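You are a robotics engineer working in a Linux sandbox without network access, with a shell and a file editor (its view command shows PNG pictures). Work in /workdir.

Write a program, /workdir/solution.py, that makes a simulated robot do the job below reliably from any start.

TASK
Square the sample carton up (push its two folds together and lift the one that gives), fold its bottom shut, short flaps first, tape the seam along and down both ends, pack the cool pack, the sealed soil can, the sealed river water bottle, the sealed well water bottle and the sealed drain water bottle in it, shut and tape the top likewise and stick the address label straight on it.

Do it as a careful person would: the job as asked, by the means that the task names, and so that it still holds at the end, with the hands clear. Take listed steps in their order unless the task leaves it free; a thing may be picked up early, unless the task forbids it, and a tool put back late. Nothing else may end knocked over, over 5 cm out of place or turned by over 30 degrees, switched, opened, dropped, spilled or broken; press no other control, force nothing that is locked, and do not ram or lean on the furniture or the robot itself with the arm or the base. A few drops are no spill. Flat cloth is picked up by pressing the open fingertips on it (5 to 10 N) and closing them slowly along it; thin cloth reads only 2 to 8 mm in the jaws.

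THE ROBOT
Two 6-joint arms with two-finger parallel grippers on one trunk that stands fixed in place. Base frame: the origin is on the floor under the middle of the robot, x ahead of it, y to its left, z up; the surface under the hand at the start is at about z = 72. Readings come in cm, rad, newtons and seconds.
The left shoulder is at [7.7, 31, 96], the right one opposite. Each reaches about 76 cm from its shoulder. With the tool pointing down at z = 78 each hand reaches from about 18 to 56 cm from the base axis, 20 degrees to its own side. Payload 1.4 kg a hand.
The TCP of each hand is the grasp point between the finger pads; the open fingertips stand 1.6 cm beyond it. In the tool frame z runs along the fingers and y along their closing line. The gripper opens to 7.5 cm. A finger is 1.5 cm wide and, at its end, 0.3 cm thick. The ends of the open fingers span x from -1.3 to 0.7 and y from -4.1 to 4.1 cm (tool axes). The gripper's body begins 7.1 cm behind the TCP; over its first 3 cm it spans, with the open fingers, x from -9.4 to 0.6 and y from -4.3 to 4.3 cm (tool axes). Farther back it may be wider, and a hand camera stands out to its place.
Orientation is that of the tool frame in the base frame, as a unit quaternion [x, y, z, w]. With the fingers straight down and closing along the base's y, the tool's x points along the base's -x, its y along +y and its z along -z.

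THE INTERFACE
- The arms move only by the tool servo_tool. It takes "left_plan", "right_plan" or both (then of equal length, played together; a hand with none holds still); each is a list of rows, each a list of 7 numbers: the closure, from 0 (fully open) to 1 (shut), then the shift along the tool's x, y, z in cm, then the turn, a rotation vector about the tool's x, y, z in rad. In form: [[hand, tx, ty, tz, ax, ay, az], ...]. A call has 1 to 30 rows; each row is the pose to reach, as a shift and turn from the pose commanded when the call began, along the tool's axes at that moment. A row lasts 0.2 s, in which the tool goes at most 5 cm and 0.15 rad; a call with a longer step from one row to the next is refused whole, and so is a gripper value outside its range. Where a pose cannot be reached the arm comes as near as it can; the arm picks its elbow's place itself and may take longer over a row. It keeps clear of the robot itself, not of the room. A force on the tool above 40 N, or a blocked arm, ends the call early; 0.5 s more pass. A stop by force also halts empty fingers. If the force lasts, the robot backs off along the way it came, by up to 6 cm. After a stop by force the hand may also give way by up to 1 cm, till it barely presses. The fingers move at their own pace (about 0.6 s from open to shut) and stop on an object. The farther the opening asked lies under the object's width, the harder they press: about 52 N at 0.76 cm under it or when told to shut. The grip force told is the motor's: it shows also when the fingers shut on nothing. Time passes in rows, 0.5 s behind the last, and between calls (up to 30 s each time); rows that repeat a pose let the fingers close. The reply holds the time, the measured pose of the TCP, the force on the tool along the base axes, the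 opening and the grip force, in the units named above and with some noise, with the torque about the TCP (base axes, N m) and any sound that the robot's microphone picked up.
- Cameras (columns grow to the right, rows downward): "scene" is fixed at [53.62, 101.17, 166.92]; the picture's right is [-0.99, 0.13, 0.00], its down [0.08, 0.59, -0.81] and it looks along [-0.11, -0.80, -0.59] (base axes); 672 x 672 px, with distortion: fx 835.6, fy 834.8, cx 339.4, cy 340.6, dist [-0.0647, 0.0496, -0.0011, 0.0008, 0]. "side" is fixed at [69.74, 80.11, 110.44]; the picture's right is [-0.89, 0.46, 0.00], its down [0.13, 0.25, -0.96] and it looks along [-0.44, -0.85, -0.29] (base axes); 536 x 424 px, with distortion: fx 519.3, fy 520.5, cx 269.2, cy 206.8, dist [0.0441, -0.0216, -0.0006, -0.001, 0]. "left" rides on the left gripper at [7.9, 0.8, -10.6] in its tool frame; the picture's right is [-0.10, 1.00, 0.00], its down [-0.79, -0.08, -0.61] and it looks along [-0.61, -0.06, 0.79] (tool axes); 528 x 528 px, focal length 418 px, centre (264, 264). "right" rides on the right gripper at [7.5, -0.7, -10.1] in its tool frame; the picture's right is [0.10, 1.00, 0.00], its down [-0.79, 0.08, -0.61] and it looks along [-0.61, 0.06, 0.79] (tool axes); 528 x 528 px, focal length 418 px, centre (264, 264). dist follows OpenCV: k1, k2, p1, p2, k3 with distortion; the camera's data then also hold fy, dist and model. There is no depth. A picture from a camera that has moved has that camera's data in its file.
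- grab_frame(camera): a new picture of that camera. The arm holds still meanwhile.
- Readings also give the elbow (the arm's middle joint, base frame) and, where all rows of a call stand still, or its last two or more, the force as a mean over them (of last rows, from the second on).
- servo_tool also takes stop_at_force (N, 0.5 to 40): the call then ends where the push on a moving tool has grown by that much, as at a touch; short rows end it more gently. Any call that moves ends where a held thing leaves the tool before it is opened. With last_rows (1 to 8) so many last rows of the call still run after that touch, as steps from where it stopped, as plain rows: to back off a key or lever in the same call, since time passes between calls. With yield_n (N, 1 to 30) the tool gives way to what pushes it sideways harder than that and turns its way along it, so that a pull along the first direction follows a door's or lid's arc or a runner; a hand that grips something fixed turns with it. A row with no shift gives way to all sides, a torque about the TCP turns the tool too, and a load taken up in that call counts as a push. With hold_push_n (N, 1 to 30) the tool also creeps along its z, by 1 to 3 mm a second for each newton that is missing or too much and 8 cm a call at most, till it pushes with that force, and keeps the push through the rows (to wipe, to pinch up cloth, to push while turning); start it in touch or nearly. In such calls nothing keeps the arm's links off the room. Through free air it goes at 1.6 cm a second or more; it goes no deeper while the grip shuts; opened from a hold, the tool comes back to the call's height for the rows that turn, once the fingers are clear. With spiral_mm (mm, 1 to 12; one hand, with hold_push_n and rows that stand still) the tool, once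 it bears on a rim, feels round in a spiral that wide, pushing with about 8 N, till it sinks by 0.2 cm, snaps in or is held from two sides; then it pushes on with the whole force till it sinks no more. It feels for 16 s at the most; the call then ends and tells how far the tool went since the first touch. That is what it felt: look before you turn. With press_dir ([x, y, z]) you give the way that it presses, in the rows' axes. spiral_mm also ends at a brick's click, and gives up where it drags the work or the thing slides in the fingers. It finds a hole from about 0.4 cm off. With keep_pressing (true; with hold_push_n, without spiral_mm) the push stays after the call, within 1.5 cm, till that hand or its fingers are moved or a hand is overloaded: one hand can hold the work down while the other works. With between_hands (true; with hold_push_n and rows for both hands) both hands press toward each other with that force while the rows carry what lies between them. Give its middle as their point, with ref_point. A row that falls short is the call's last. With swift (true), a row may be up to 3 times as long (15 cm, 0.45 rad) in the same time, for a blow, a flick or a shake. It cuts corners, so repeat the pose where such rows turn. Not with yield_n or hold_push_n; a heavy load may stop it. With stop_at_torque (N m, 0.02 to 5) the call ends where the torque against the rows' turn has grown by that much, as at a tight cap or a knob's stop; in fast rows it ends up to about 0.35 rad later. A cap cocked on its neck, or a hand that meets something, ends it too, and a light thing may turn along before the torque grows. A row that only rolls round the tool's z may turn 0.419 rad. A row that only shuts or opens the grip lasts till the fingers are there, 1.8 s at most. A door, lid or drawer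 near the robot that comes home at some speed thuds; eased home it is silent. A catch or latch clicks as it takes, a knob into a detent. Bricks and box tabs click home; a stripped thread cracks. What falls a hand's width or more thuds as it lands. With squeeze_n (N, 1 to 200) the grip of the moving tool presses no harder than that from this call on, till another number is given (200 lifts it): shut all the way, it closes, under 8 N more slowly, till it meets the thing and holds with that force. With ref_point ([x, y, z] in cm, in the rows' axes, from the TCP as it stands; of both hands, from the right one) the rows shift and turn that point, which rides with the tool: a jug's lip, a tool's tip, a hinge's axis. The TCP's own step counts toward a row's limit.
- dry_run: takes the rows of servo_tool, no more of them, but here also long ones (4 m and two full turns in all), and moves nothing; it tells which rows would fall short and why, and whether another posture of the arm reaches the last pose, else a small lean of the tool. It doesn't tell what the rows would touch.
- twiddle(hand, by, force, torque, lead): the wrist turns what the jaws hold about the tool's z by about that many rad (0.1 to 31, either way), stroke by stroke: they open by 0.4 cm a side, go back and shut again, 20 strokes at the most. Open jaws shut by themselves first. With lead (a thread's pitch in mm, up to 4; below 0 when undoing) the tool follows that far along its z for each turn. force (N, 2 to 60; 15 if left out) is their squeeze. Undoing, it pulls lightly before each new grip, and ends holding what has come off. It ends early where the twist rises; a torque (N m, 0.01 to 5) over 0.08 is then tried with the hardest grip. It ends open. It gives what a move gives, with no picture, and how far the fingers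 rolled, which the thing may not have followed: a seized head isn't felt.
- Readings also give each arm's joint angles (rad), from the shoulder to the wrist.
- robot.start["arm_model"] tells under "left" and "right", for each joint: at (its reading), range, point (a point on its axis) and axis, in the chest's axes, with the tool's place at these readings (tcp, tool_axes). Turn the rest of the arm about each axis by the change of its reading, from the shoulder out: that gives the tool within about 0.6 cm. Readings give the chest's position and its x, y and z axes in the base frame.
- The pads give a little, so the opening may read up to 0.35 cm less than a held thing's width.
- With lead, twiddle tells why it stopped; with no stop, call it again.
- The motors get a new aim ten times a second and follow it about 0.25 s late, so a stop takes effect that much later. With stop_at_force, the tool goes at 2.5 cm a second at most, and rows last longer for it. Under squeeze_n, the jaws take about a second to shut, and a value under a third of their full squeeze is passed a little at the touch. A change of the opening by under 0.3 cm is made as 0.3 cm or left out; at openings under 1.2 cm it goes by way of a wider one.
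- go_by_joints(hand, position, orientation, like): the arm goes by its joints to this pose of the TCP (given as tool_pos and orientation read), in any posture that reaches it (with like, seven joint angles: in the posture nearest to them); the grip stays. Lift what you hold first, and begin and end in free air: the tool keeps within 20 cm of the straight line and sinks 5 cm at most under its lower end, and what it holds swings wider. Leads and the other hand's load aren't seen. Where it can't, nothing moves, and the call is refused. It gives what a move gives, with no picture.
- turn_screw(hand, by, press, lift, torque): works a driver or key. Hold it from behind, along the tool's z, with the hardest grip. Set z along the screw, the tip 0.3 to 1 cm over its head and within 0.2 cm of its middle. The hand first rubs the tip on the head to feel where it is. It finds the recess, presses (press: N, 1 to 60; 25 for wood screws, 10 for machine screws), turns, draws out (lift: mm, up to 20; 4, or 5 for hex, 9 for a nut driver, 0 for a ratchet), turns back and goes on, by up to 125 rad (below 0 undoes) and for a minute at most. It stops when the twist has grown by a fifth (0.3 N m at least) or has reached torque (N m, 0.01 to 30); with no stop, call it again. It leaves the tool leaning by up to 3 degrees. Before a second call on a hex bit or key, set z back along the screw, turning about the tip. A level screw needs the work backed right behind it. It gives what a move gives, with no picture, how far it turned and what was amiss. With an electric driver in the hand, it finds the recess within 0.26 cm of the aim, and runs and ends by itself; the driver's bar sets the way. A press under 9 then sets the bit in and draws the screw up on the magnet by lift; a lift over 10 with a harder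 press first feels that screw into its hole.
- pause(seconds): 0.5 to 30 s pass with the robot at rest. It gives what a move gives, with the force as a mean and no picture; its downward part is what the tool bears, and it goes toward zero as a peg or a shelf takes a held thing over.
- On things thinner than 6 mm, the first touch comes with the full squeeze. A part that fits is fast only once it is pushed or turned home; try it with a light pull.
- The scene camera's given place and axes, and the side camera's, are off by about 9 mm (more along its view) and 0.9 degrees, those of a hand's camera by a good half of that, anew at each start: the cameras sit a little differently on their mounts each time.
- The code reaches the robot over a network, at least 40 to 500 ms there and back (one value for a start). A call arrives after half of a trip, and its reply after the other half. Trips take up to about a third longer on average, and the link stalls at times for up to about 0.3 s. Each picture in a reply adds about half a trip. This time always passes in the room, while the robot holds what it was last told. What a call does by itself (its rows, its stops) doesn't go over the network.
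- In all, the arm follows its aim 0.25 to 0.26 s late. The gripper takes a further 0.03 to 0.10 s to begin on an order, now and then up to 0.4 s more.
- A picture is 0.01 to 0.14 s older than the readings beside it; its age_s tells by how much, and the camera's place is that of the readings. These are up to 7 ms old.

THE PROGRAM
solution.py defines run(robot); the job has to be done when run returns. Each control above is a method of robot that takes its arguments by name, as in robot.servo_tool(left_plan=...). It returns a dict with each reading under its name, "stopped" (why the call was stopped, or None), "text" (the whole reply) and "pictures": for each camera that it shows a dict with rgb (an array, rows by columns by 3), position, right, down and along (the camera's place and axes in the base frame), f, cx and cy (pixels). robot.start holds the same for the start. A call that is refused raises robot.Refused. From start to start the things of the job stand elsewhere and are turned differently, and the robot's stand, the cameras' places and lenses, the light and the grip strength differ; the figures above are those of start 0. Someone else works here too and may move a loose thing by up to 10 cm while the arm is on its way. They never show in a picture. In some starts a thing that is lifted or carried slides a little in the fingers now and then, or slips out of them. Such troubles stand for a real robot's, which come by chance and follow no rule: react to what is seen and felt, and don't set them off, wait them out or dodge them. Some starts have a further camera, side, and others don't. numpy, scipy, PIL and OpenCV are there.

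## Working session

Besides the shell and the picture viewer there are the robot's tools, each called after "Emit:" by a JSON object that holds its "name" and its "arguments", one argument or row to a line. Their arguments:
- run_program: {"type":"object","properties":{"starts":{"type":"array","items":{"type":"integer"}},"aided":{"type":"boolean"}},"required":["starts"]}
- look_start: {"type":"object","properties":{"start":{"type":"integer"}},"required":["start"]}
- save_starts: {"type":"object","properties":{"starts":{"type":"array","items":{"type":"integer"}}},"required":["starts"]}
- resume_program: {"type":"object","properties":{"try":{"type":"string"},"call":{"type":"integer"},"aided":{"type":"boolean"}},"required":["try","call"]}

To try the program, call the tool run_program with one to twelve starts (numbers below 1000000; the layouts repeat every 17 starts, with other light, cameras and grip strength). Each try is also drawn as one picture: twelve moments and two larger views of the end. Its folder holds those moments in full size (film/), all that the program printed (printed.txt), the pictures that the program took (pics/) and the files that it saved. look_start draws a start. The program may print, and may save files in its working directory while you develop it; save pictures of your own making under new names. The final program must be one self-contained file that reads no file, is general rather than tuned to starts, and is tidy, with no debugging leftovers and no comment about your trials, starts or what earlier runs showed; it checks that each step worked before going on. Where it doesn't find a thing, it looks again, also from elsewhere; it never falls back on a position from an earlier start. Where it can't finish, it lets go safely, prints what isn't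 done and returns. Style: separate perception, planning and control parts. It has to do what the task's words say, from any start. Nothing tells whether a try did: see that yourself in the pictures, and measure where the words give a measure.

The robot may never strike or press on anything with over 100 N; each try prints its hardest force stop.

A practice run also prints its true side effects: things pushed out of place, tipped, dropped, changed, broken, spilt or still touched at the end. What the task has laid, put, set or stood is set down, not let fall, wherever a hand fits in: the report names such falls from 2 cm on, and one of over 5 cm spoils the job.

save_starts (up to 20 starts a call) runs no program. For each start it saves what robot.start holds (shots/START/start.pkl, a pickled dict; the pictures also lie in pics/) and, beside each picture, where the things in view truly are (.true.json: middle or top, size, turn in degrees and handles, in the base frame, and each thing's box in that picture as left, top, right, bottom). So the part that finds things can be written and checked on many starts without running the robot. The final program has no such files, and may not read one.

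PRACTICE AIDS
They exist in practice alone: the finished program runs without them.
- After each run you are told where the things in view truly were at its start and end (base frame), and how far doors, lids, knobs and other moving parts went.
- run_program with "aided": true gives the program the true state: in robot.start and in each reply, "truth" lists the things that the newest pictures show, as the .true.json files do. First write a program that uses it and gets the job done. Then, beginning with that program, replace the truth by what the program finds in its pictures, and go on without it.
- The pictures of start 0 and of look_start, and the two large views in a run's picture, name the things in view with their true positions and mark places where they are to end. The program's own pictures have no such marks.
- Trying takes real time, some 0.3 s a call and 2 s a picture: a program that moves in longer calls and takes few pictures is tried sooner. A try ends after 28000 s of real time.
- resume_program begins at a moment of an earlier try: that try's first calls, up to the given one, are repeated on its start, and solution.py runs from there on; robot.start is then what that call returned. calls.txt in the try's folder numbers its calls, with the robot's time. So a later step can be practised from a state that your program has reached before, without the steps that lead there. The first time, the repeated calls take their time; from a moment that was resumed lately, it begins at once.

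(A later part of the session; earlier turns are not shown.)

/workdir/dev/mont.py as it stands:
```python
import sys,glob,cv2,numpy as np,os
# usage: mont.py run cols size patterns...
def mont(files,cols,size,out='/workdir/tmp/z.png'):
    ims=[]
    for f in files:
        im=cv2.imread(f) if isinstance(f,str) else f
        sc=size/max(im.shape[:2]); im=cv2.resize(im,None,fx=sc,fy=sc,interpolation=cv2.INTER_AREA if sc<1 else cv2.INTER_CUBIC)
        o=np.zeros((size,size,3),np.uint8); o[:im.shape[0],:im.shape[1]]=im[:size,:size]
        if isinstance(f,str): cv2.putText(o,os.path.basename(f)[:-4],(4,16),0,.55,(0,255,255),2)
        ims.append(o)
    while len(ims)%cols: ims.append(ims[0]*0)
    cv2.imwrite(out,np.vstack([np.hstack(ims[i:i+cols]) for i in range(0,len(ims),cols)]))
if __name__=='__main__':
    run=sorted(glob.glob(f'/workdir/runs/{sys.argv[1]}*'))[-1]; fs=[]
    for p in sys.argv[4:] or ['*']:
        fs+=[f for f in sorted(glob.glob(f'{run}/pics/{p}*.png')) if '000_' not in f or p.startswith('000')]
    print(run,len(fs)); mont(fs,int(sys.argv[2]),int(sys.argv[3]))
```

```bash
cd /workdir; cat src/j_worker.py src/o_turn.py
```

```text
# =====================================================================================================
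# The job
# =====================================================================================================

OVERVIEWS = {LEFT: [((35, 42, 124), (45, 42)), ((42, 25, 124), (58, 18)), ((36, 14, 124), (38, -2))],
             RIGHT: [((20, -60, 117), (12, -54)), ((38, -38, 124), (45, -40)), ((34, -18, 122), (32, -18))]}


class Worker:
    """The robot with its senses and its map of the table: travelling, looking and finding."""

    def __init__(self, robot):
        self.hands = Hands(robot)
        self.eyes = Eyes(self.hands)
        self.world = World()
        self.arms = self.hands.arms
        self.work = None                        # where the box is worked on
        self.zone = NO_SPHERES                  # the space that is to be kept free for that
        self.last_seen = self.world.flat        # the carton, as the cameras last showed it
        self.scores = {}

    # ---- travelling

    def travel(self, hand, goal, gap=None, without=()):
        """Take a hand round all obstacles to a target or a posture."""
        hands, arm, exact = self.hands, self.arms[hand], isinstance(goal, Target)
        if exact:
            goal, gap = goal if hands.loads[hand].weight else arm.within_reach(goal), goal.gap
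            goal, leeway = arm.solve(goal.pos, goal.rot)
            if leeway < -0.06:
                raise Setback('a pose is out of reach')
        now = hands.targets[hand]
        gap = now.gap if gap is None else gap
        solids, other, widest = self.world.solids(*without), hands.spheres(OTHER[hand]), max(gap, hands.gap(hand))
        route = plan_route(arm, arm.solve(now.pos, now.rot)[0], goal,
                           lambda q: room_left(arm, q, widest, solids, other=other, held=hands.loads[hand].spheres))
        hands.follow(hand, route, gap, 0.6 if hands.loads[hand].weight else 1.0)
        if not exact:
            hands.anchor(hand)
        if exact:
            hands.settle(hand)

    def park(self, *hands):
        for hand in hands:
            if np.abs(self.hands.joints(hand) - PARKED).max() > 0.1:
                self.travel(hand, PARKED)

    def approach(self, **targets):
        """Bring hands to their targets; an arm that stands in the way is parked first."""
        for hand, target in targets.items():
            arm = self.arms[hand]
            there = arm.spheres(arm.solve(target.pos, target.rot)[0], target.gap)
            if separation(there, WIDE_RADII, *self.hands.spheres(OTHER[hand])) < (8 if hand in list(targets)[:1] else 1):
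                self.park(OTHER[hand])
            self.travel(hand, target)

    def withdraw(self, hand):
        """Open a pinch and draw the hand back from whatever it touches; a load is only lifted clear."""
        hands, arm, loaded = self.hands, self.arms[hand], self.hands.loads[hand].weight
        if not loaded:
            with suppress(Stopped):
                hands.grip(hand, min(FULL_GAP, max(hands.targets[hand].gap, hands.gap(hand) + 1.6)))
        solids = self.world.solids(*[self.world.gun] * (loaded > 1), *self.world.items * (loaded > 0))
        for back, up in ((0 if loaded else 4.5, 0), (0, 6), (0, 6), (0, 6)):
            if room_left(arm, hands.joints(hand), hands.gap(hand), solids, held=hands.loads[hand].spheres) > 2.5:
                return
            goal = hands.targets[hand].backed(back).raised(up)
            if ease(arm, goal.pos[None], goal.rot[None], goal.gap, [], other=hands.spheres(OTHER[hand]))[0] > -1:
                with suppress(Setback):
                    hands.move(1.0, **{hand: goal})

    # ---- looking

    def overview(self, hand, eye, spot):
        """The easiest posture that puts a hand's camera at `eye`, looking at a spot on the table."""
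        arm, (offset, tilt) = self.arms[hand], self.eyes.mount(hand)
        line = np.array([*spot, TABLE_Z]) - eye
        rot = aim(bearing(line), np.degrees(np.arcsin(-unit(line)[2])), np.arange(0, 360, 10)) @ spin(0, -0.1) @ tilt.T
        pos = eye - rot @ offset
        q = arm.solve(pos, rot)[0]
        return q[(np.minimum(ease(arm, pos, rot, FULL_GAP, []), 4) - 0.3 * np.abs(q[:, 5])).argmax()]

    def look_at(self, hand, points, distances=(25, 38), without=(), unlike=()):
        """A picture from a viewpoint that shows as many of the points as may be, away from earlier ones."""
        arm, points = self.arms[hand], np.atleast_2d(points)
        for count, widening in ((1500, 1), (40000, (0.7, 1.3))):
            q, _, eyes = sample_views(arm, self.eyes.mount(hand), points.mean(0, keepdims=True),
                                      np.multiply(distances, widening), self.world.solids(),
                                      self.hands.spheres(OTHER[hand]), count)
            if len(q) > 7:
                break
        if not len(q):
            return None
        x, y, _ = np.moveaxis(image_points(arm, self.eyes.mount(hand), q, points), -1, 0)
        seen = (np.abs(x) < 0.6) & (y > -0.6) & (y < np.where(np.abs(x) < 0.2, 0.3, -0.1))
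        seen &= in_sight(eyes, points, self.world.solids(*without))
        score = (4 * seen.mean(1) + unit(eyes - points.mean(0))[:, 2]
                 - norm((q - self.hands.joints(hand)) * JOINT_SWEEP) / 80)
        for picture in unlike:
            score -= np.maximum(0, 1 - norm(eyes - picture.pos) / 20)
        self.travel(hand, q[score.argmax()], FULL_GAP)
        return self.eyes.take(hand)

    # ---- the first survey

    def survey(self):
        """Calibrate arms and cameras, and map the table."""
        world, pictures = self.world, []
        for views in zip(OVERVIEWS[LEFT], OVERVIEWS[RIGHT]):
            for hand, view in zip(HANDS, views):
                self.hands.follow(hand, [self.hands.joints(hand), self.overview(hand, *view)], FULL_GAP)
                pictures.append(self.eyes.take(hand))
        pictures.append(self.eyes.take('scene'))
        singles = [Survey([picture], (40, 0), 65) for picture in pictures]
        for bottle in world.bottles:
            bottle.place = consensus(bottle, singles)
        world.carton.place = Survey(pictures, (35, -5), 65).search(world.carton, np.arange(-195, -14, 6))[0]
        landmarks = [thing for thing in (world.carton, *world.bottles) if thing.place is not None]
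        sightings = self.sight_all(landmarks, pictures)
        calibrate(self.eyes, pictures, sightings)
        self.map_table(pictures)
        spots = np.vstack([world.carton.place.world(cuboid(FLAT_ENDS, (-FLAT_SIDE, FLAT_SIDE), (2,)))]
                          + [bottle.place.at(0, 0, 8.5) for bottle in world.bottles if bottle.place is not None])
        for hand in HANDS:
            self.park(OTHER[hand])
            for posture in calibration_views(self.arms[hand], self.eyes.mount(hand), spots, world.solids(),
                                             self.hands.spheres(OTHER[hand]), 6):
                self.travel(hand, posture)
                pictures.append(self.eyes.take(hand))
                sightings += self.sight_all(landmarks, pictures[-1:])
        self.park(RIGHT)
        pictures.append(self.eyes.take('scene'))
        self.residual = calibrate(self.eyes, pictures, sightings + self.sight_all(landmarks, pictures[-1:]))
        for hand in HANDS:
            self.hands.adopt(hand)
        for hand in (RIGHT, LEFT, None):
            doubtful = self.map_table(pictures)
            if not doubtful:
                return
            for thing in doubtful if hand else ():
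                picture = self.look_at(hand, self.outline_points(thing), (30, 45), (thing,), pictures)
                pictures += [picture] if picture else []
                self.park(hand)
        raise Setback(f'the {doubtful[0].name} is not to be seen')

    @staticmethod
    def sight_all(things, pictures):
        sightings = [(thing, picture, sight(thing, picture)) for thing in things for picture in pictures]
        return [sighting for sighting in sightings if sighting[2] is not None]

    def map_table(self, pictures):
        """Find the table and all things on it. Returns those that don't show clearly."""
        world, survey = self.world, Survey(pictures, (35, -5), 90)
        world.table = find_table(survey)
        facing = world.table.place.yaw - 90
        cells = np.dstack([survey.points, np.full(survey.points.shape[:2], TABLE_Z)])
        allowed = world.table.inset(cells) > 0
        turns = {world.leaflet: facing + np.arange(-12, 13, 4), world.carton: facing + np.arange(-90, 90, 5)}
        doubtful = []
        for thing in [world.leaflet, world.carton, world.feeder, world.gun, *world.bottles, *world.items[:2]]:
            place, score = survey.search(thing, turns.get(thing), allowed)
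            thing.place, quality = measure(thing, place, pictures)
            self.scores[thing.name] = score, quality
            doubtful += [thing] * (not is_clear(score, quality))
            for solid in thing.solids():
                allowed &= solid.distance(cells) > (5 if thing is world.gun else 0)
            if thing is world.gun:
                allowed &= ~under_beam(cells)
        return doubtful

    # ---- finding things again

    def search_near(self, thing, pictures, reach=15, turns=36):
        """Where the pictures show a thing that may have been shifted a little, and how clearly."""
        world, survey = self.world, Survey(pictures, thing.place.origin, reach + thing.radius)
        cells = np.dstack([survey.points, np.full(survey.points.shape[:2], TABLE_Z)])
        allowed = norm(cells - thing.place.origin) < reach
        allowed &= clearance(cells[..., None, :] + Z / 2, 0.0, world.solids(thing, world.carton, *world.items)) > 0
        return survey.search(thing, thing.place.yaw + np.arange(-turns, turns + 1, 4) if thing.period else None, allowed)

    def outline_points(self, thing):
        corners = np.vstack([solid.centre + (CORNERS * solid.half) @ solid.rot.T for solid in thing.solids()])
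        return corners[corners[:, 2] > min(TABLE_Z + 0.6, corners[:, 2].max()) - 0.1] + Z

    def views_of(self, thing, distances, hands=HANDS):
        """More and more pictures of a thing: yields all that were taken so far."""
        pictures = [self.eyes.take('scene')]
        for hand in sorted(hands, key=lambda hand: norm(self.arms[hand].base - thing.place.origin)) * 2:
            picture = self.look_at(hand, self.outline_points(thing), distances, (thing,), pictures)
            if picture:
                pictures.append(picture)
                yield pictures

    def find(self, thing, hands=HANDS):
        """Measure a thing anew; from more viewpoints, and further round, as long as it doesn't show clearly."""
        for pictures in self.views_of(thing, (20 + thing.radius / 2, 32 + thing.radius / 2), hands):
            for reach, turns in ((15, 36), (24, 180)):
                fits = []
                for form in thing.forms():
                    place, score = self.search_near(form, pictures, reach, turns if form is thing else 180)
                    fits.append((score, *measure(form, place, pictures), form))
                score, place, quality, form = max(fits, key=lambda fit: fit[0] + fit[2])
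                self.scores[thing.name] = score, quality
                if is_clear(score, quality):
                    vars(thing).update(vars(form), place=place)
                    return
        raise Setback(f'the {thing.name} is not to be seen')

    def check_things(self):
        """A glance from the scene camera, to follow whatever has been moved."""
        world, pictures = self.world, [self.eyes.take('scene')]
        for thing in world.loose():
            points = thing.place.world(thing.pattern[0][0])
            shown = in_sight(pictures[0].pos[None], points, world.solids(thing))[0] & (pictures[0].classes_at(points) != HIDDEN)
            if shown.mean() > 0.8 and self.search_near(thing, pictures, 2, 4)[1] < 0.3:
                place, score = self.search_near(thing, pictures)
                if score > 0.5:
                    thing.place = place
                with suppress(Setback):
                    self.find(thing)

    def confirm(self, thing, *hands):
        """From where the hands wait: make sure that a thing is still in its place, and measure it once more."""
        pictures = [self.eyes.take(name) for name in ('scene', *hands)]
        (_, anywhere), (_, here) = self.search_near(thing, pictures, 12, 20), self.search_near(thing, pictures, 2, 4)
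        self.scores[thing.name] = anywhere, here
        if anywhere > max(here + 0.15, 0.3):
            raise Setback(f'the {thing.name} is not where it was')
        return measure(thing, thing.place, pictures, 0.7)[0]

    def find_box(self, shear=6, flaps=10, hands=HANDS, or_else=()):
        """Measure the opened carton anew; its shear and its flaps may have changed by about so much."""
        world = self.world
        for pictures in self.views_of(world.carton, (36, 50), hands):
            box, quality = locate_box([world.carton, *or_else], pictures, [3, 3, 8, shear] + [flaps] * 4)
            self.scores['box'] = quality, len(pictures)
            if quality > 0.55:
                world.carton, self.last_seen = box, box.at()
                return box
        raise Setback('the carton is not to be seen as expected')

    def find_carton(self):
        """Find the carton after a setback: it may be as it was last seen, as it was to be, or in between."""
        world = self.world
        guesses = [Box(state.place, 4, lying=True) if state is world.flat else state
                   for state in (world.carton, self.last_seen)]
        world.carton, *others = guesses + [box.at(shear=40) for box in guesses if box.shear < 10]
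        if not world.carton.lying and max(box.angles[FAR_SIDE] for box in guesses) > 60:
            others += world.carton.sprung()
        box = self.find_box(15 if world.carton.on_flaps else 2, 3 if world.carton.lying else 15, or_else=others)
        if box.lying and box.shear < 9:
            world.carton = self.last_seen = world.flat
            world.flat.place = box.place
            self.find(world.flat)

    def confirm_box(self, *hands, flaps=0):
        """From where the hands wait: make sure that the carton is still in its place."""
        box = self.world.carton
        seen, _ = locate_box([box], [self.eyes.take(name) for name in ('scene', *hands)], [3, 3, 6, 0] + [flaps] * 4)
        self.scores['box'] = seen.numbers - box.numbers
        if seen.place.distance(box.place) > 1.8 or abs(seen.place.yaw - box.place.yaw) > 7:
            raise Setback('the carton is not where it was')
        return seen



class Turner(Taper):
    """Turning the carton over between both hands."""

    SQUEEZE, CARTON_WEIGHT = 5.0, 1.0
    LAG = 1.5                            # how far the foot of the box trails the hand that sets it down

    def lay_on_side(self):
        """Lift the box between two fingertips, so that it swings from its flaps onto its far wall."""
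        hands, box = self.hands, self.world.carton
        styles = {hand: self.style(TURN_OVER[hand], box, work=swing_of(box)) for hand in HANDS}

        def clamp(place, stop, off=0.0, squeeze=0.0, lift=0.0):
            return {hand: pivot(place, hand, *stop, *styles[hand]).shifted(sign * off * place.u)
                    .pushing(lift * Z - sign * squeeze * place.u) for hand, sign in OUTWARD.items()}

        start, top, end = SWING
        self.approach(**clamp(box.place, start, off=4.5))
        self.confirm_box(*HANDS)
        hands.move(1.2, **clamp(box.place, start, off=1.5))
        hands.settle(*HANDS, within=0.3)
        hands.move(CREEP, **clamp(box.place, start))
        hands.move(ramp=0.7, **clamp(box.place, start, squeeze=self.SQUEEZE))
        for place, stop in ((box.place, top), (self.work, np.add(end, (0, 1)))):
            self.check_clamp()
            self.world.carton = after_swing(place)
            hands.move(0.5, 3, rest=3, **clamp(place, stop, squeeze=self.SQUEEZE, lift=self.CARTON_WEIGHT / 2))
        hands.move(CREEP, **clamp(self.work, np.add(end, (0, -0.3)), squeeze=self.SQUEEZE))
        hands.move(ramp=0.7, **clamp(self.work, end))
        felt = after_swing(self.work.moved(v=sum(map(hands.lag, HANDS)) @ self.work.v / 2))
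        hands.move(0.8, **clamp(self.work, end, off=4.5))
        self.world.carton = felt
        seen = self.find_box(1, 2, or_else=[box])
        if not seen.lying:
            raise Setback('the carton has not swung round')
        if seen.place.distance(felt.place) < 2:
            self.world.carton = seen.at(seen.place.toward(felt.place, 0.5))

    def set_upright(self):
        """Stand the lying box on its shut bottom at the work place."""
        lying, standing = self.world.carton, Box(self.work.moved(v=self.LAG), 90, on_flaps=False)
        self.park(LEFT)
        self.raise_by_flap(RIGHT, standing, *self.style(RAISE_BOX[RIGHT], (lying, standing)))
        if self.find_box(1, 6, or_else=[lying]).lying:
            raise Setback('the carton does not stand')

    def turn_over(self):
        box = self.world.carton
        if box.on_flaps:
            if min(self.rating(motion, box, work=swing_of(box))[1] for motion in TURN_OVER.values()) < 0.3:
                self.centre_box()
            self.lay_on_side()
        if self.world.carton.lying:
            self.set_upright()

    def centre_box(self):
        """Slide the box back to the work place, between a fingertip on each end wall."""
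        hands = self.hands
        for _ in range(3):
            box = self.world.carton
            off = max(box.place.distance(self.work) / 2.2, abs(wrap(box.place.yaw - self.work.yaw)) / 7)
            if off < 1 or box.lying:
                return
            goal = box.at(box.place.toward(self.work, min(1, 2.5 / off)))
            styles = {hand: self.style(BACK_WALL[hand], box, work=box.panels()) for hand in HANDS}

            def clamp(at, index, squeeze=0.0, drag=ZERO):
                return {hand: BACK_WALL[hand].way(at, *styles[hand])[index].pushing(drag - sign * squeeze * at.place.u)
                        for hand, sign in OUTWARD.items()}

            weight = self.CARTON_WEIGHT + sum(item.weight for item in self.world.packed)
            self.approach(**clamp(box, 0))
            hands.move(0.6, **clamp(box, 1))
            hands.move(ramp=0.7, **clamp(box, 1, self.SQUEEZE))
            self.check_clamp()
            self.world.carton = goal
            hands.move(0.5, 2, **clamp(goal, 1, self.SQUEEZE, 0.3 * weight * unit(goal.place.origin - box.place.origin + 1e-6)))
            hands.move(1.0, ramp=0.7, **{hand: [clamp(goal, 1)[hand], clamp(goal, 0)[hand]] for hand in HANDS})
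            self.find_box(1, 3)

    def check_clamp(self):
        lag = self.hands.lag(RIGHT) - self.hands.lag(LEFT)
        if abs(lag @ self.world.carton.place.u) > 2.5 or norm(lag) > 4:
            raise Setback('the carton is not between the hands')
```

```bash
cd /workdir; cat src/h_items.py src/k_items.py; cat tmp/k7.py; cat tmp/st.py
```

```text
# ---- carrying the items

DIPS = np.array([90, 100, 110, 80, 72, 64, 56, 48, 40, 31, 22])
HEADS = np.arange(0, 360, 20)
GRIP_SLACK = 1.8                         # how much wider than an item the fingers open
EXTRA_CARRY = 0.6                        # the room (cm) that one more carry is worth
HOVER = 4, 5                             # how far the hand waits over an item, and back along the fingers
UPRIGHT = np.eye(3)
# In the box: u, v, height, and a lean toward the robot that keeps the wrist off the far flap.
SLOTS = {'cool pack': (0, 0.8, 0.2, 8), 'soil can': (0, 0.4, 2.5, 3)}
BOTTLE_SLOTS = {False: [(-9.2, 0, 0, 0), (9.2, 0, 0, 0), (0, -5.5, 0, 0)],                      # standing
                True: [(-5.5, 4.9, 1.8, 20), (5.5, 4.9, 1.8, 19), (-5.5, -4.1, 1.8, -12)]}       # lying


def at_item(item, foot, head, dip, lean=UPRIGHT):
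    """The open hand at an item, over this point of its foot."""
    return Target.tip(foot + (item.grip_height + PAD[2]) * lean[:, 2], lean @ aim(head, dip), item.width + GRIP_SLACK, PAD)


def item_load(item, grip):
    points = item.place.world(grid((-item.reach, 0, item.reach), (0,), np.linspace(0.3, 0.8, 2) * item.height))
    return Load(item.weight, in_hand(grip, points.mean(0)), as_spheres(in_hand(grip, points), item.width / 2))


def rate_grips(arms, hand, item, feet, heads, solids, work=(), able=True, lean=UPRIGHT, shift=0.0):
    """The room for a hand at an item and over it, for each foot point, heading and dip."""
    heads = np.asarray(heads, float)
    rot = lean @ aim(heads[:, None], DIPS)
    pos = np.asarray(feet)[:, None, None] + (item.grip_height + PAD[2]) * lean[:, 2] - rot @ PAD
    pos += shift * heading(heads)[:, None]
    rot, room = np.broadcast_to(rot, pos.shape + (3,)), np.where(able, 2.5, -9.0) + 0 * pos[..., 0]
    other = arms[OTHER[hand]].spheres(PARKED, FULL_GAP)[::4], RADII[::4] + 4
    for lift, back in ((0, 0), (4, 0), (8, 0), (19, 0)) if work else ((0, 0), HOVER, (9, 0)):
        able = room > -1
        poses = pos[able] + lift * Z - back * rot[able][..., 2], rot[able], item.width + (1.2 if work else GRIP_SLACK)
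        room[able] = np.minimum(room[able], ease(arms[hand], *poses, solids, other=other, work=work))
        if work:
            room[able] = np.minimum(room[able], 1 + room_at_work(*poses, work))
    return room - np.abs(DIPS - 90) / 150


class Goal:
    """Where an item may be set down: foot points, headings, and each hand's room for them at each dip."""

    def __init__(self, feet, heads, rooms, in_box=False, lean=UPRIGHT):
        self.feet, self.heads, self.rooms, self.in_box, self.lean = feet, heads, rooms, in_box, lean


def table_goal(world, arms, item, zone, near, solids=()):
    """Spots on the table that are clear of a zone, the better the nearer to a point."""
    feet = grid(np.arange(18, 74, 2), np.arange(-50, 60, 2), [TABLE_Z])
    feet, radius = feet[world.table.inset(feet) > 3], item.width / 2 + 0.4
    points = feet[:, None, None] + heading(HEADS)[:, None] * np.unique([-item.reach, 0, item.reach])[:, None]
    solids, low = [*world.solids(item), *solids], zone[zone[:, 2] - zone[:, 3] < TABLE_Z + item.height + 1.8]
    free = (world.table.inset(points).min(-1) > radius + 1) & (clearance(points + Z, radius, solids) > 1.8)
    for index in np.flatnonzero(free.any(1)) if len(low) else ():
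        free[index] &= separation(points[index, ..., :2], np.full(points.shape[2], radius), low[:, :2], low[:, 3]) > 2
    order = [index for index in norm(feet - near).argsort() if free[index].any()]
    order = order[:120:2] + order[120::6]
    detour = norm(feet[order] - near)[:, None, None] / 60
    rooms = {hand: np.min([rate_grips(arms, hand, item, feet[order], HEADS, solids, able=free[order, :, None], shift=shift)
                           for shift in {0, -item.reach}], 0) - detour for hand in HANDS}
    return Goal(feet[order], HEADS, rooms)


def box_goal(world, arms, item):
    """An item's slot in the box."""
    u, v, height, lean = SLOTS.get(item.name) or BOTTLE_SLOTS[item.lying][
        sum(other.lying == item.lying for other in world.packed if other in world.bottles)]
    box = world.carton
    feet, heads = [box.place.at(u, v, BOARD * 2 + height)], box.place.yaw + np.arange(0, 360, 180 if item.period else 15)
    work, lean = box.panels() + [solid for other in world.packed for solid in other.solids()], turn(box.place.u, lean)
    rooms = {hand: rate_grips(arms, hand, item, feet, heads, world.solids(item, box), work, DIPS > 70, lean) for hand in HANDS}
    return Goal(feet, heads, rooms, True, lean)


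class Carry:
    """How a hand takes an item and sets it down: at the same dip, so that the item stays upright."""

    def __init__(self, item, hand, dip, shift, pick_head, foot, set_head, lean):
        self.item, self.hand, self.dip, self.shift = item, hand, dip, shift
        self.pick_head, self.pick_yaw, self.foot, self.set_head, self.lean = pick_head, item.place.yaw, foot, set_head, lean
        self.merit, self.final = 0.0, True

    def pick(self):
        item = self.item
        head = self.pick_head + (wrap(item.place.yaw - self.pick_yaw, item.period) if item.period else 0)
        return at_item(item, item.place.origin + self.shift * heading(head), head, self.dip)

    def setting(self):
        return at_item(self.item, self.foot + self.shift * heading(self.set_head), self.set_head, self.dip, self.lean)

    def sweep(self, arms):
        """The spheres of the arm while it takes the item."""
        pick, arm = self.pick(), arms[self.hand]
        centres = arm.spheres(arm.solve(pick.pos + np.outer((0, 4), Z), pick.rot)[0], pick.gap).reshape(-1, 3)
        return np.c_[centres, np.resize(RADII, len(centres))]

    def blockers(self, world, arms):
        return [other for other in world.items
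                if other is not self.item and room_for(self.sweep(arms), other.solids()) < 0.6]


def plan_carry(world, arms, item, goal, pinned):
    """The best single carry to a goal. Other items may have to give way first, but not the pinned ones."""
    best, fixed = None, world.solids(item, *(other for other in world.items if other not in pinned))
    takes = grid((0,), HEADS) if not item.period else grid(
        (0,) if goal.in_box else (0, -item.reach), item.place.yaw + np.array([0, 180]))
    for hand in HANDS if len(goal.feet) else ():
        sets = goal.rooms[hand].reshape(-1, len(DIPS))
        for shift, head in takes:
            at = [item.place.origin + shift * heading(head)], [head]
            bare, amid = (rate_grips(arms, hand, item, *at, solids)[0, 0] for solids in (fixed, world.solids(item)))
            for dip in np.flatnonzero(np.minimum(bare, sets.max(0)) > -0.8):
                foot, turn_to = np.unravel_index(sets[:, dip].argmax(), goal.rooms[hand].shape[:2])
                carry = Carry(item, hand, DIPS[dip], shift, head, goal.feet[foot], goal.heads[turn_to], goal.lean)
                count = len(carry.blockers(world, arms))
                rooms = np.array([(bare if count else amid)[dip], sets[:, dip].max()])
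                carry.merit = 0.8 * rooms.min() + 0.1 * rooms.sum() + shift / 12 - 1.3 * EXTRA_CARRY * count
                if not best or carry.merit > best.merit:
                    best = carry
    return best


def plan_bringing(world, arms, item, goal, pinned=()):
    """The next carry that brings an item to a goal: at once, or to a spot where it can be taken better."""
    if not any(np.any(rooms > -0.8) for rooms in goal.rooms.values()):
        return None
    direct, ends = plan_carry(world, arms, item, goal, pinned), {hand: goal.rooms[hand].max((0, 1)) for hand in HANDS}
    if direct and direct.merit > np.max(list(ends.values())) - EXTRA_CARRY:
        return direct
    spots = table_goal(world, arms, item, NO_SPHERES, (item.place.origin + world.carton.place.at(-20, -15)) / 2)
    onward = np.max([np.minimum(spots.rooms[hand], ends[hand]) for hand in HANDS], (0, 3), initial=-9)
    onward = np.maximum(onward, np.minimum(spots.rooms[LEFT][..., 0], 0))
    onward = np.maximum(onward, np.roll(onward, len(HEADS) // 2, 1)) if item.period else onward.max(1, keepdims=True)
    spots.rooms = {hand: np.minimum(rooms, onward[..., None]) + 0.1 * (rooms - 2) for hand, rooms in spots.rooms.items()}
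    relay = plan_carry(world, arms, item, spots, pinned)
    if not relay or (direct and direct.merit > relay.merit - EXTRA_CARRY):
        return direct
    relay.final = False
    return relay


class Packer(Worker):
    """Moving the items about."""

    carry = None                         # the one that was begun last

    def take_item(self, carry):
        """Pick an item up. Returns False if it no longer stands where the carry was planned for."""
        hands, item, hand, self.carry = self.hands, carry.item, carry.hand, carry
        self.park(OTHER[hand])
        self.travel(hand, carry.pick().raised(HOVER[0]).backed(HOVER[1]))
        place = sight(item, self.eyes.take(hand)) or self.confirm(item, hand)
        moved, item.place = place.distance(item.place), place
        if moved > 2:
            return False
        grip = carry.pick()
        hands.descend(hand, grip.raised(HOVER[0] / 2).backed(HOVER[1] / 2), grip)
        if item.grip_height > 3:
            hands.settle(hand, within=0.4)
        hands.grip(hand, 0)
        if not -0.7 < hands.gap(hand) - item.width < 1.1:
            raise Setback(f'the {item.name} is not in the fingers')
        hands.loads[hand] = item_load(item, grip)
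        hands.move(1.5, **{hand: grip.raised(9).opened(0)})
        return True

    def set_item(self, carry, in_box):
        hands, item, hand, end = self.hands, carry.item, carry.hand, carry.setting().opened(0)
        inward = (self.world.carton.place.origin - carry.foot) * [0.14, 0.14, 0]
        way = [end.raised(19).shifted(inward), end.raised(10).shifted(inward), end.raised(5)] if in_box else [end.raised(9)]
        self.travel(hand, way[0], without=(item,))
        hands.move(**{hand: way + [end.raised(1.2)]})
        hands.settle(hand)
        if hands.gap(hand) < item.width - 0.8:
            raise Setback(f'the {item.name} has slipped out')
        if hands.lag(hand)[2] > 1.2 and not in_box:
            raise Setback(f'something is under the {item.name}')
        hands.move(CREEP, **{hand: end.raised(0 if in_box else -0.4)})
        hands.loads[hand] = Load()
        item.place = Place(*carry.foot[:2], carry.set_head + carry.pick_yaw - carry.pick_head)
        item.place.origin[2] = carry.foot[2]
        gap = item.width + (1.2 if in_box else GRIP_SLACK)
        hands.move(**{hand: end})
        hands.grip(hand, gap)
        away = way[::-1] if in_box else [end.raised(HOVER[0]).backed(HOVER[1])]
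        hands.move(2.5, **{hand: [target.opened(gap) for target in away]})

    def regain(self, carry):
        """After a setback: put the item back if it is still held, and find it again."""
        hands, item, hand = self.hands, carry.item, carry.hand
        if hands.loads[hand].weight and hands.gap(hand) > item.width - 0.8:
            self.withdraw(hand)
            self.travel(hand, carry.pick().opened(0).raised(9), without=(item,))
            hands.move(**{hand: carry.pick().opened(0).raised(1.2)})
            hands.move(CREEP, **{hand: carry.pick().opened(0)})
        if hands.loads[hand].weight:
            hands.loads[hand] = Load()
            item.place = Place(*hands.pose(hand).pos[:2], item.place.yaw)
        hands.grip(hand, item.width + GRIP_SLACK)
        hands.move(**{hand: hands.targets[hand].raised(max(0, TABLE_Z + 12 - hands.targets[hand].pos[2]))})
        if not self.world.in_box(item):
            self.find(item)

    def bring(self, item, goal_for, zone=NO_SPHERES, pinned=()):
        """Bring an item to a goal, by way of another spot if need be; items in the way are moved first."""
        world = self.world
        for _ in range(8):
            if world.in_box(item):
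                return
            self.check_things()
            goal = goal_for(item)
            carry = plan_bringing(world, self.arms, item, goal, pinned)
            if carry is None:
                break
            blockers = carry.blockers(world, self.arms)
            if blockers and len(pinned) < 2:
                self.put_aside(blockers[0], np.vstack([zone, carry.sweep(self.arms)]), (*pinned, item))
                continue
            try:
                if self.take_item(carry):
                    self.set_item(carry, goal.in_box and carry.final)
                    if carry.final:
                        return
            except Setback as setback:
                print(f'Trying again: {setback}')
                self.regain(carry)
        raise Setback(f'no way to move the {item.name}')

    def put_aside(self, item, zone, pinned=()):
        box = Box(self.work, 90).upright().solids()
        self.bring(item, lambda _: table_goal(self.world, self.arms, item, zone, item.place.origin, box), zone, pinned)

    def clear(self, zone):
        """Move all items out of the spheres that the work needs."""
        for _ in range(8):
            for item in in_the_way(self.world, zone)[:1]:
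                self.put_aside(item, zone)

    def pack(self):
        world = self.world
        while world.items:
            item = world.items[0]
            self.bring(item, lambda _: box_goal(world, self.arms, item))
            world.packed.append(world.items.pop(0))
        self.park(*HANDS)
        self.find_box(1, 6)

from st import *
j,T=load('141_start80',245); A=j.arms
def cmd(hand,t,load=0):
    arm=A[hand]; q=arm.solve(t.pos,t.rot)[0]; w=t.wrench+(HELD_GUN.wrench(t.rot) if load else 0)
    return q+arm.torques(q,w)/STIFFNESS-arm.bending(q,w,np.zeros(6))
def sep(tl,tr,R=RADII):
    a,b=A[LEFT].spheres(cmd(LEFT,tl),tl.gap),A[RIGHT].spheres(cmd(RIGHT,tr,1),2.2)
    d=norm(a[:,None]-b)-R[:,None]-R; i,k=np.unravel_index(d.argmin(),d.shape); return f'{d.min():.1f}({i-len(HAND)},{k-len(HAND)})'
for nums,top in (((41.5,-12.3,-55.8),0),((42.1,-11.9,-56.4),0),((41.3,-12.2,-56.1),0),((42,-18,-56),0),((39.2,-10.2,-58),0),((42.3,-12,-60),1),((37,-6.4,-55.3),0)):
    b=Box(Place(*nums),90,on_flaps=not top)
    (st,),_=SHUT_LONG[LEFT].rate(A[LEFT],b,[]); h=over_long_flap(b,FAR_SIDE,89,*st)[0]
    (ps,),_=PIN_DOWN.rate(A[LEFT],b,[],other=taping_spheres(A[RIGHT],b)); above,pin=PIN_DOWN.way(b,*ps)
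    r=roller_at(b,HANDOVER_U,1,-9.75*Z)
    print(nums,st,ps,'hold',sep(h.pushing(-14*Z),r),sep(h,r),'up',[sep(h.raised(4).toward(above,s),r) for s in (0,.1,.3,.6,1)],'alt',[sep(h.toward(h.raised(2.5).shifted(-4*b.place.u),s),r) for s in (.5,1)],[sep(h.raised(2.5).shifted(-4*b.place.u).toward(above,s),r) for s in (.3,.6)])
    print('     end',[sep(pin.pushing(-16*Z),roller_at(b,u,hh,f)) for u,hh,f in ((-7,1,-7.5*Z),(-10,1,-6*Z),(-12,1,-6*Z),(-13,-2,6*X),(-13,-4.7,6*X))])
import sys,pickle,glob,time; sys.path.insert(0,'/workdir/dev')
import sol
from sol import *
from plan import why
np.set_printoptions(precision=1,suppress=True,linewidth=220)
def load(run,n=None):
    d=sorted(glob.glob(f'/workdir/runs/{run}*'))[-1]
    n=n or max(int(p.split('/')[-1][:-4]) for p in glob.glob(d+'/state/*.pkl'))
    s,T,L=pickle.load(open(f'{d}/state/{n}.pkl','rb')); j=Job.__new__(Job); j.__dict__.update(s); [setattr(t,'is_long',t.radius>12) for t in [*j.world.things(),j.world.flat] if isinstance(t,Thing)]; vars(j.eyes).setdefault('greys',{k:np.array([.04,-.09,0]) for k in j.eyes.told_mounts}); return j,T
import json
def picture(j,path,posture=None):
    d=json.load(open(path[:-4]+'.json')); d['rgb']=cv2.imread(path)[...,::-1]; name=path[:-4].split('_')[-1]
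    class R:
        Refused=Exception
        def grab_frame(s,camera): return {'pictures':{camera:d},'text':''}
    j.hands.robot=R(); return j.eyes.take(name)
import os
def frames(run):
    run=sorted(glob.glob('/workdir/runs/'+run+'*'))[-1]
    calls=[int(l.split()[0]) for l in open(run+'/calls.txt') if 'grab_frame' in l]
    fs=[f for f in sorted(glob.glob(run+'/pics/*.png'),key=lambda f:int(os.path.basename(f).split('_')[0])) if '/000_' not in f]
    return dict(zip(calls[len(calls)-len(fs):],fs))
def proj(p,P):
    px=p.project(P); return px[0] if isinstance(px,tuple) else px
```

```bash
cd /workdir; awk '/checkpoint 522/{f=1} f' runs/141_start83/log.txt | cut -c1-190 | head -70
```

```text
== checkpoint 522 10 fold the short top flaps  cpu=1 t=1406
#524 park:2418 L 37,51,111 e0.1,-0.2,0.1 a0 g0.0 
#525 trap_shorts:3022 R 44,-12,93 e0.1,0.0,-0.1 a0 g0.0 
#526 trap_shorts:3023 R 44,-12,84 e-0.5,-0.3,-0.9 a2 g0.0 F0,0,-4 
   T [53.1, -14.6, 77.2] yaw -61 tilt 90 | Rt=75
#527 trap_shorts:3024 R 44,-12,82 e-0.7,-0.6,-1.8 a3 g0.0 F0,0,-8 
#528 trap_shorts:3026 R 44,-12,82 e-0.7,-0.6,-1.8 a3 g0.0 F0,0,-4 
#529 pinch_long:2996 L 30,-9,88 e-0.3,-0.0,-0.1 a1 g4.5 
#530 pinch_long:2997 L 33,-14,88 e-0.2,0.2,-0.1 a1 g4.5 
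   T [53.1, -14.6, 77.2] yaw -61 tilt 90 | Lt=20
#531 pinch_long:2998 L 33,-14,88 e-0.1,0.2,-0.2 a1 g0.3 
   T [53.1, -14.6, 77.2] yaw -61 tilt 90 | Lt=17
#532 trap_shorts:3029 L 37,-12,86 e1.1,-0.9,4.6 a14 g1.2 F0,0,-4  the right wrist leant on something, up to 5 N
   T [55.6, -17.2, 77.1] yaw -68 tilt 78 | Bt=3 Lt=20
#533 trap_shorts:3030 R 44,-12,95 e0.1,-0.2,-0.4 a2 g0.0 
   T [55.2, -18.5, 77.1] yaw -73 tilt 78 | Rt=83
#534 finish_long:3010 L 38,-12,84 e2.9,-0.6,8.7 a23 g1.4 F0,0,-4 
   T [55.9, -18.3, 76.8] yaw -73 tilt 68 |
#535 finish_long:3012 L 36,-13,87 e2.7,-0.9,5.0 a14 g0.6 
   T [55.4, -19.5, 77.0] yaw -73 tilt 74 |
#536 finish_long:3013 L 36,-13,87 e-0.0,0.1,0.8 a2 g2.6 
   T [55.6, -19.9, 77.2] yaw -79 tilt 90 | Bt=1 Lt=15 Rt=62
#537 finish_long:3014 L 33,-7,87 e-0.1,0.2,-0.2 a0 g2.6 
#538 park:2418 R 37,-51,111 e-0.0,-0.2,0.4 a1 g0.0 
#539 pinch_long:2996 L 44,-1,88 e-0.1,-0.0,-0.2 a0 g4.5 
#540 pinch_long:2997 L 47,-7,88 e-0.2,-0.0,0.1 a0 g4.5 
#541 pinch_long:2998 L 47,-7,88 e-0.2,-0.1,0.0 a0 g0.0 
Setback while trying to fold the long top flaps: a long flap is not in the fingers
#543 let_go:3477 L 47,-7,88 e-0.2,-0.1,0.0 a0 g0.0 | R 37,-51,111 e-0.1,-0.2,0.4 a1 g0.0 
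#544 withdraw:2434 R 37,-51,111 e-0.1,-0.2,0.4 a1 g1.6 
#545 withdraw:2434 L 47,-7,88 e-0.2,-0.1,0.0 a0 g1.6 
#546 withdraw:2442 L 45,-3,90 e-0.2,0.1,-0.5 a1 g1.6 
#547 withdraw:2442 L 45,-3,96 e-0.0,0.1,-0.3 a0 g1.6 
#548 park:2418 L 37,51,111 e-0.1,-0.0,-0.2 a0 g1.6 
#550 look_at:2469 R 30,-26,109 e-0.0,-0.1,-0.1 a1 g7.5 
   box  [ 46.1 -20.7 -78.1  92.2  57.    7.3  53.7  -1.2] err [-1.5  1.1  0.9  0.2 -4.8  8.  38.4 -2.4] (np.float64(0.7116104868913857), 2)
#553 approach:2427 L 43,-5,82 e-0.1,-0.3,0.3 a0 g0.0 
#554 approach:2427 R 49,-36,82 e0.1,0.0,0.2 a0 g0.0 
#555 centre_box:3349 L 44,-9,80 e-0.1,-0.1,0.1 a0 g0.0 | R 49,-33,80 e-0.3,-0.0,-0.5 a1 g0.0 
#556 centre_box:3350 L 44,-9,80 e0.0,-0.7,0.6 a1 g0.0 F1,-5,0 | R 49,-33,80 e-0.3,0.1,-0.4 a1 g0.0 F-1,5,0 
#557 centre_box:3353 L 38,-7,80 e0.2,-0.4,0.4 a1 g0.0 F1,-3,0 | R 50,-29,80 e1.4,0.5,-0.6 a3 g0.0 F-4,6,0 
   T [55.4, -15.2, 77.2] yaw -71 tilt 90 |
#558 centre_box:3354 L 36,-4,82 e-0.2,0.0,-0.2 a0 g0.0 | R 52,-32,82 e-0.0,-0.2,-0.4 a0 g0.0 
#560 look_at:2469 R 32,-25,109 e0.0,-0.0,0.0 a0 g7.5 
   box  [ 45.9 -17.  -71.1  92.4  57.    4.1  53.7   0.6] err [-1.7  1.1  0.9  0.   nan  4.8 38.4 -0.6] (np.float64(0.7647058823529411), 2)
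#562 approach:2427 L 41,-2,82 e-0.0,0.0,0.2 a0 g0.0 
#563 approach:2427 R 51,-32,82 e-0.0,-0.0,0.3 a0 g0.0 
#564 centre_box:3349 L 42,-5,80 e-0.2,0.1,0.0 a0 g0.0 | R 50,-29,80 e-0.2,-0.2,-0.6 a1 g0.0 
#565 centre_box:3350 L 42,-5,80 e0.2,-0.6,0.8 a2 g0.0 F2,-5,0 | R 50,-29,80 e-0.3,0.0,-0.5 a1 g0.0 F-2,5,0 
#566 centre_box:3353 L 38,-7,80 e-0.6,-0.5,0.1 a2 g0.0 F1,-5,0 | R 50,-29,80 e-0.8,-0.1,0.0 a2 g0.0 F-4,4,0 
#567 centre_box:3354 L 36,-4,82 e-0.1,-0.1,0.0 a0 g0.0 | R 52,-32,82 e0.8,-0.4,0.2 a2 g0.0 
#569 look_at:2469 R 30,-17,113 e-0.1,0.1,0.0 a0 g7.5 
   box  [ 46.5 -17.5 -71.3  92.1  57.1   1.3  53.8   0.8] err [-1.   0.5  0.7  0.5  nan  2.  38.5 -0.4] (np.float64(0.9783950617283951), 2)
#571 approach:2427 L 41,-3,82 e-0.1,0.1,0.1 a0 g0.0 
#572 approach:2427 R 54,-34,87 e0.5,-0.4,1.7 a5 g0.0 
#573 approach:2427 R 52,-32,82 e0.0,-0.2,0.2 a1 g0.0 
#574 centre_box:3349 L 43,-6,80 e-0.1,0.0,0.0 a0 g0.0 | R 50,-29,80 e-0.2,-0.0,-0.5 a1 g0.0 
#575 centre_box:3350 L 43,-6,80 e-0.1,-0.0,-0.1 a0 g0.0 F2,-5,0 | R 50,-29,80 e-0.3,0.7,-0.3 a1 g0.0 F-2,5,0 
#576 centre_box:3353 L 38,-7,80 e-0.6,-0.4,-0.2 a1 g0.0 F1,-5,0 | R 50,-29,80 e-0.6,-0.1,0.1 a2 g0.0 F-4,4,0 
   T [55.0, -15.6, 77.2] yaw -74 tilt 90 |
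#577 centre_box:3354 L 36,-4,82 e-0.1,-0.0,-0.1 a0 g0.0 | R 52,-32,82 e0.7,-0.2,0.0 a2 g0.0 
#579 look_at:2469 R 31,-27,117 e-0.1,0.0,0.1 a0 g7.5 
   box  [ 46.1 -17.7 -73.3  93.1  57.    1.4  53.8   0.6] err [-1.2  0.4  0.7  0.6  nan  2.1 38.5 -0.6] (np.float64(0.864516129032258), 2)
#581 park:2418 L 37,51,111 e0.0,0.2,-0.1 a0 g0.0 
#582 trap_shorts:3022 R 47,-11,93 e0.3,-0.1,0.1 a1 g0.0 
#583 trap_shorts:3022 R 47,-11,93 e0.3,-0.1,0.1 a1 g0.0 
#584 trap_shorts:3023 R 47,-11,84 e-0.2,-0.3,-0.9 a2 g0.0 F0,0,-4 
   T [55.0, -15.5, 77.2] yaw -74 tilt 90 | Rt=71
#585 trap_shorts:3024 R 47,-11,82 e-0.4,-0.5,-1.4 a2 g0.0 F0,0,-8 
   T [55.0, -15.5, 77.2] yaw -74 tilt 90 | Rt=94
```

```bash
cd /workdir; awk '/checkpoint 365/{f=1} f' runs/141_start79/log.txt | cut -c1-190 | head -40; grep -n "carry cool" runs/141_start79/log.txt; cat dev/at.py
```

```text
== checkpoint 365 8 turn the box over  cpu=3 t=850
carry well water bottle right 56 0.0 0 [ 50. -36.  72.] 0 2.2 True
#369 take_item:2643 R 54,-32,86 e-0.4,-0.1,-0.1 a1 g4.8 
#371 descend:802 R 56,-32,79 e-0.1,-0.1,0.1 a0 g4.8 
#372 descend:804 R 56,-32,78 e-0.0,-0.1,0.1 a0 g4.8 
#373 take_item:2652 R 56,-32,78 e0.0,-0.1,0.1 a0 g2.9 
#374 take_item:2656 R 56,-32,87 e-0.1,-0.0,-0.4 a1 g2.9 
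#375 set_item:2663 R 50,-36,87 e-0.1,-0.0,-0.3 a0 g2.9 
#376 set_item:2664 R 50,-36,79 e-0.0,-0.1,0.1 a0 g2.9 
#377 set_item:2670 R 50,-36,77 e0.2,-0.1,0.5 a1 g2.9 
#378 set_item:2675 R 50,-36,78 e0.2,-0.1,0.2 a1 g2.9 
#379 set_item:2676 R 50,-36,78 e0.0,-0.1,0.1 a0 g4.8 
#380 set_item:2678 R 48,-36,86 e-0.1,0.2,-0.0 a0 g4.8 
carry cool pack right 56 -3.1999999999999997 40 [ 30. -30.  72.] 80 1.3 False
#382 take_item:2643 R 64,-24,81 e-0.1,0.0,0.2 a0 g7.0 
#384 descend:802 R 65,-22,74 e0.3,0.1,0.4 a1 g7.0 
#385 descend:803 R 65,-22,74 e-0.0,-0.0,0.2 a0 g7.0 
#386 descend:804 R 65,-22,73 e0.1,-0.0,0.5 a0 g7.0 
#387 take_item:2652 R 65,-22,73 e-0.3,-0.1,-0.3 a1 g0.0 
Trying again: the cool pack is not in the fingers
#388 regain:2691 R 65,-22,73 e-0.3,-0.0,-0.3 a1 g7.0 
#389 regain:2692 R 65,-22,83 e-0.2,0.0,-0.2 a1 g7.0 
#391 look_at:2469 R 62,-27,92 e-0.3,-0.1,-0.8 a1 g7.5 
   find cool pack [ 74.9 -20.9  40.4] err [-1.  -0.5 -0.6] [0.88, 0.9]
Setback while trying to pack the samples: no way to move the cool pack
#395 let_go:3477 L 37,51,111 e-0.1,0.1,0.2 a1 g0.0 | R 62,-27,92 e-0.3,-0.1,-0.7 a1 g7.5 
#396 withdraw:2434 R 62,-27,92 e-0.3,-0.1,-0.7 a1 g7.5 
#397 withdraw:2434 L 37,51,111 e-0.2,0.1,0.2 a1 g1.6 
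#398 park:2418 R 37,-51,111 e-0.0,-0.1,-0.1 a0 g7.5 
#400 look_at:2469 R 40,-25,109 e-0.2,0.0,-0.4 a1 g7.5 
   box  [ 42.2 -11.5 -60.7  90.8   1.6  -0.1   0.4   1.7] err [-1.4 -0.3 -0.7 -0.1  0.8  0.2  1.   0.6] (np.float64(0.9452887537993921), 2)
Setback while trying to pack the samples: no way to move the cool pack
#405 let_go:3477 L 37,51,111 e-0.2,0.1,0.3 a1 g1.6 | R 40,-25,109 e-0.1,0.0,-0.4 a1 g7.5 
#406 withdraw:2434 R 40,-25,109 e-0.1,0.0,-0.4 a1 g7.5 
#407 withdraw:2434 L 37,51,111 e-0.2,0.1,0.3 a1 g3.2 
#408 park:2418 R 37,-51,111 e-0.1,-0.0,-0.0 a0 g7.5 
#410 look_at:2469 R 29,-21,109 e-0.0,0.0,0.0 a0 g7.5 
   box  [ 42.2 -11.5 -60.4  90.2   3.1   2.   -0.5   1.7] err [-1.4 -0.3 -0.4 -0.8  2.3  2.3  0.1  0.6] (np.float64(0.9137931034482759), 2)
Setback while trying to pack the samples: no way to move the cool pack
#415 let_go:3477 L 37,51,111 e-0.2,0.1,0.4 a1 g3.2 | R 29,-21,109 e-0.1,0.0,0.0 a0 g7.5 
38:carry cool pack right 48 -3.1999999999999997 36 [ 68. -20.  72.] 40 0.9 True
390:carry cool pack right 56 -3.1999999999999997 40 [ 30. -30.  72.] 80 1.3 False
# at.py RUN first last cols size [cams] : pictures taken between two calls, cropped about the box
import sys,glob,json,re; sys.path.insert(0,'/workdir/dev')
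from mont import *; from base import load
run=sorted(glob.glob(f'/workdir/runs/{sys.argv[1]}*'))[-1]; a,b=map(int,sys.argv[2:4])
calls=[int(l.split()[0]) for l in open(run+'/calls.txt') if 'grab_frame' in l]
fs=[f for f in sorted(glob.glob(run+'/pics/*.png'),key=lambda f:int(os.path.basename(f).split('_')[0])) if '/000_' not in f]
calls=calls[len(calls)-len(fs):]; ims=[]; cams=sys.argv[6].split(',') if len(sys.argv)>6 else None
for n,f in zip(calls,fs):
    cam=f.split('_')[-1][:-4]
    if a<=n<=b and (not cams or cam in cams):
        im=cv2.imread(f)
        if len(sys.argv)>7:
            P=np.array(sys.argv[7:10],float); c=load(f[:-4]); s=int(c.K[0,0]*float(sys.argv[10])/np.linalg.norm(P-c.pos)); im=cv2.getRectSubPix(im,(2*s,2*s),tuple(map(float,c.proj(P))))
        im=cv2.resize(im,(int(sys.argv[5]),)*2,interpolation=cv2.INTER_CUBIC); cv2.putText(im,f'{n} {cam}',(4,16),0,.55,(0,255,255),2); ims.append(im)
print(len(ims)); os.system('rm -f /workdir/tmp/z.png'); mont(ims,int(sys.argv[4]),int(sys.argv[5]))
```

```bash
cd /workdir; python3 dev/at.py 141_start79 381 392 3 400 scene,right 70 -20 73 20
```

```text
4
```

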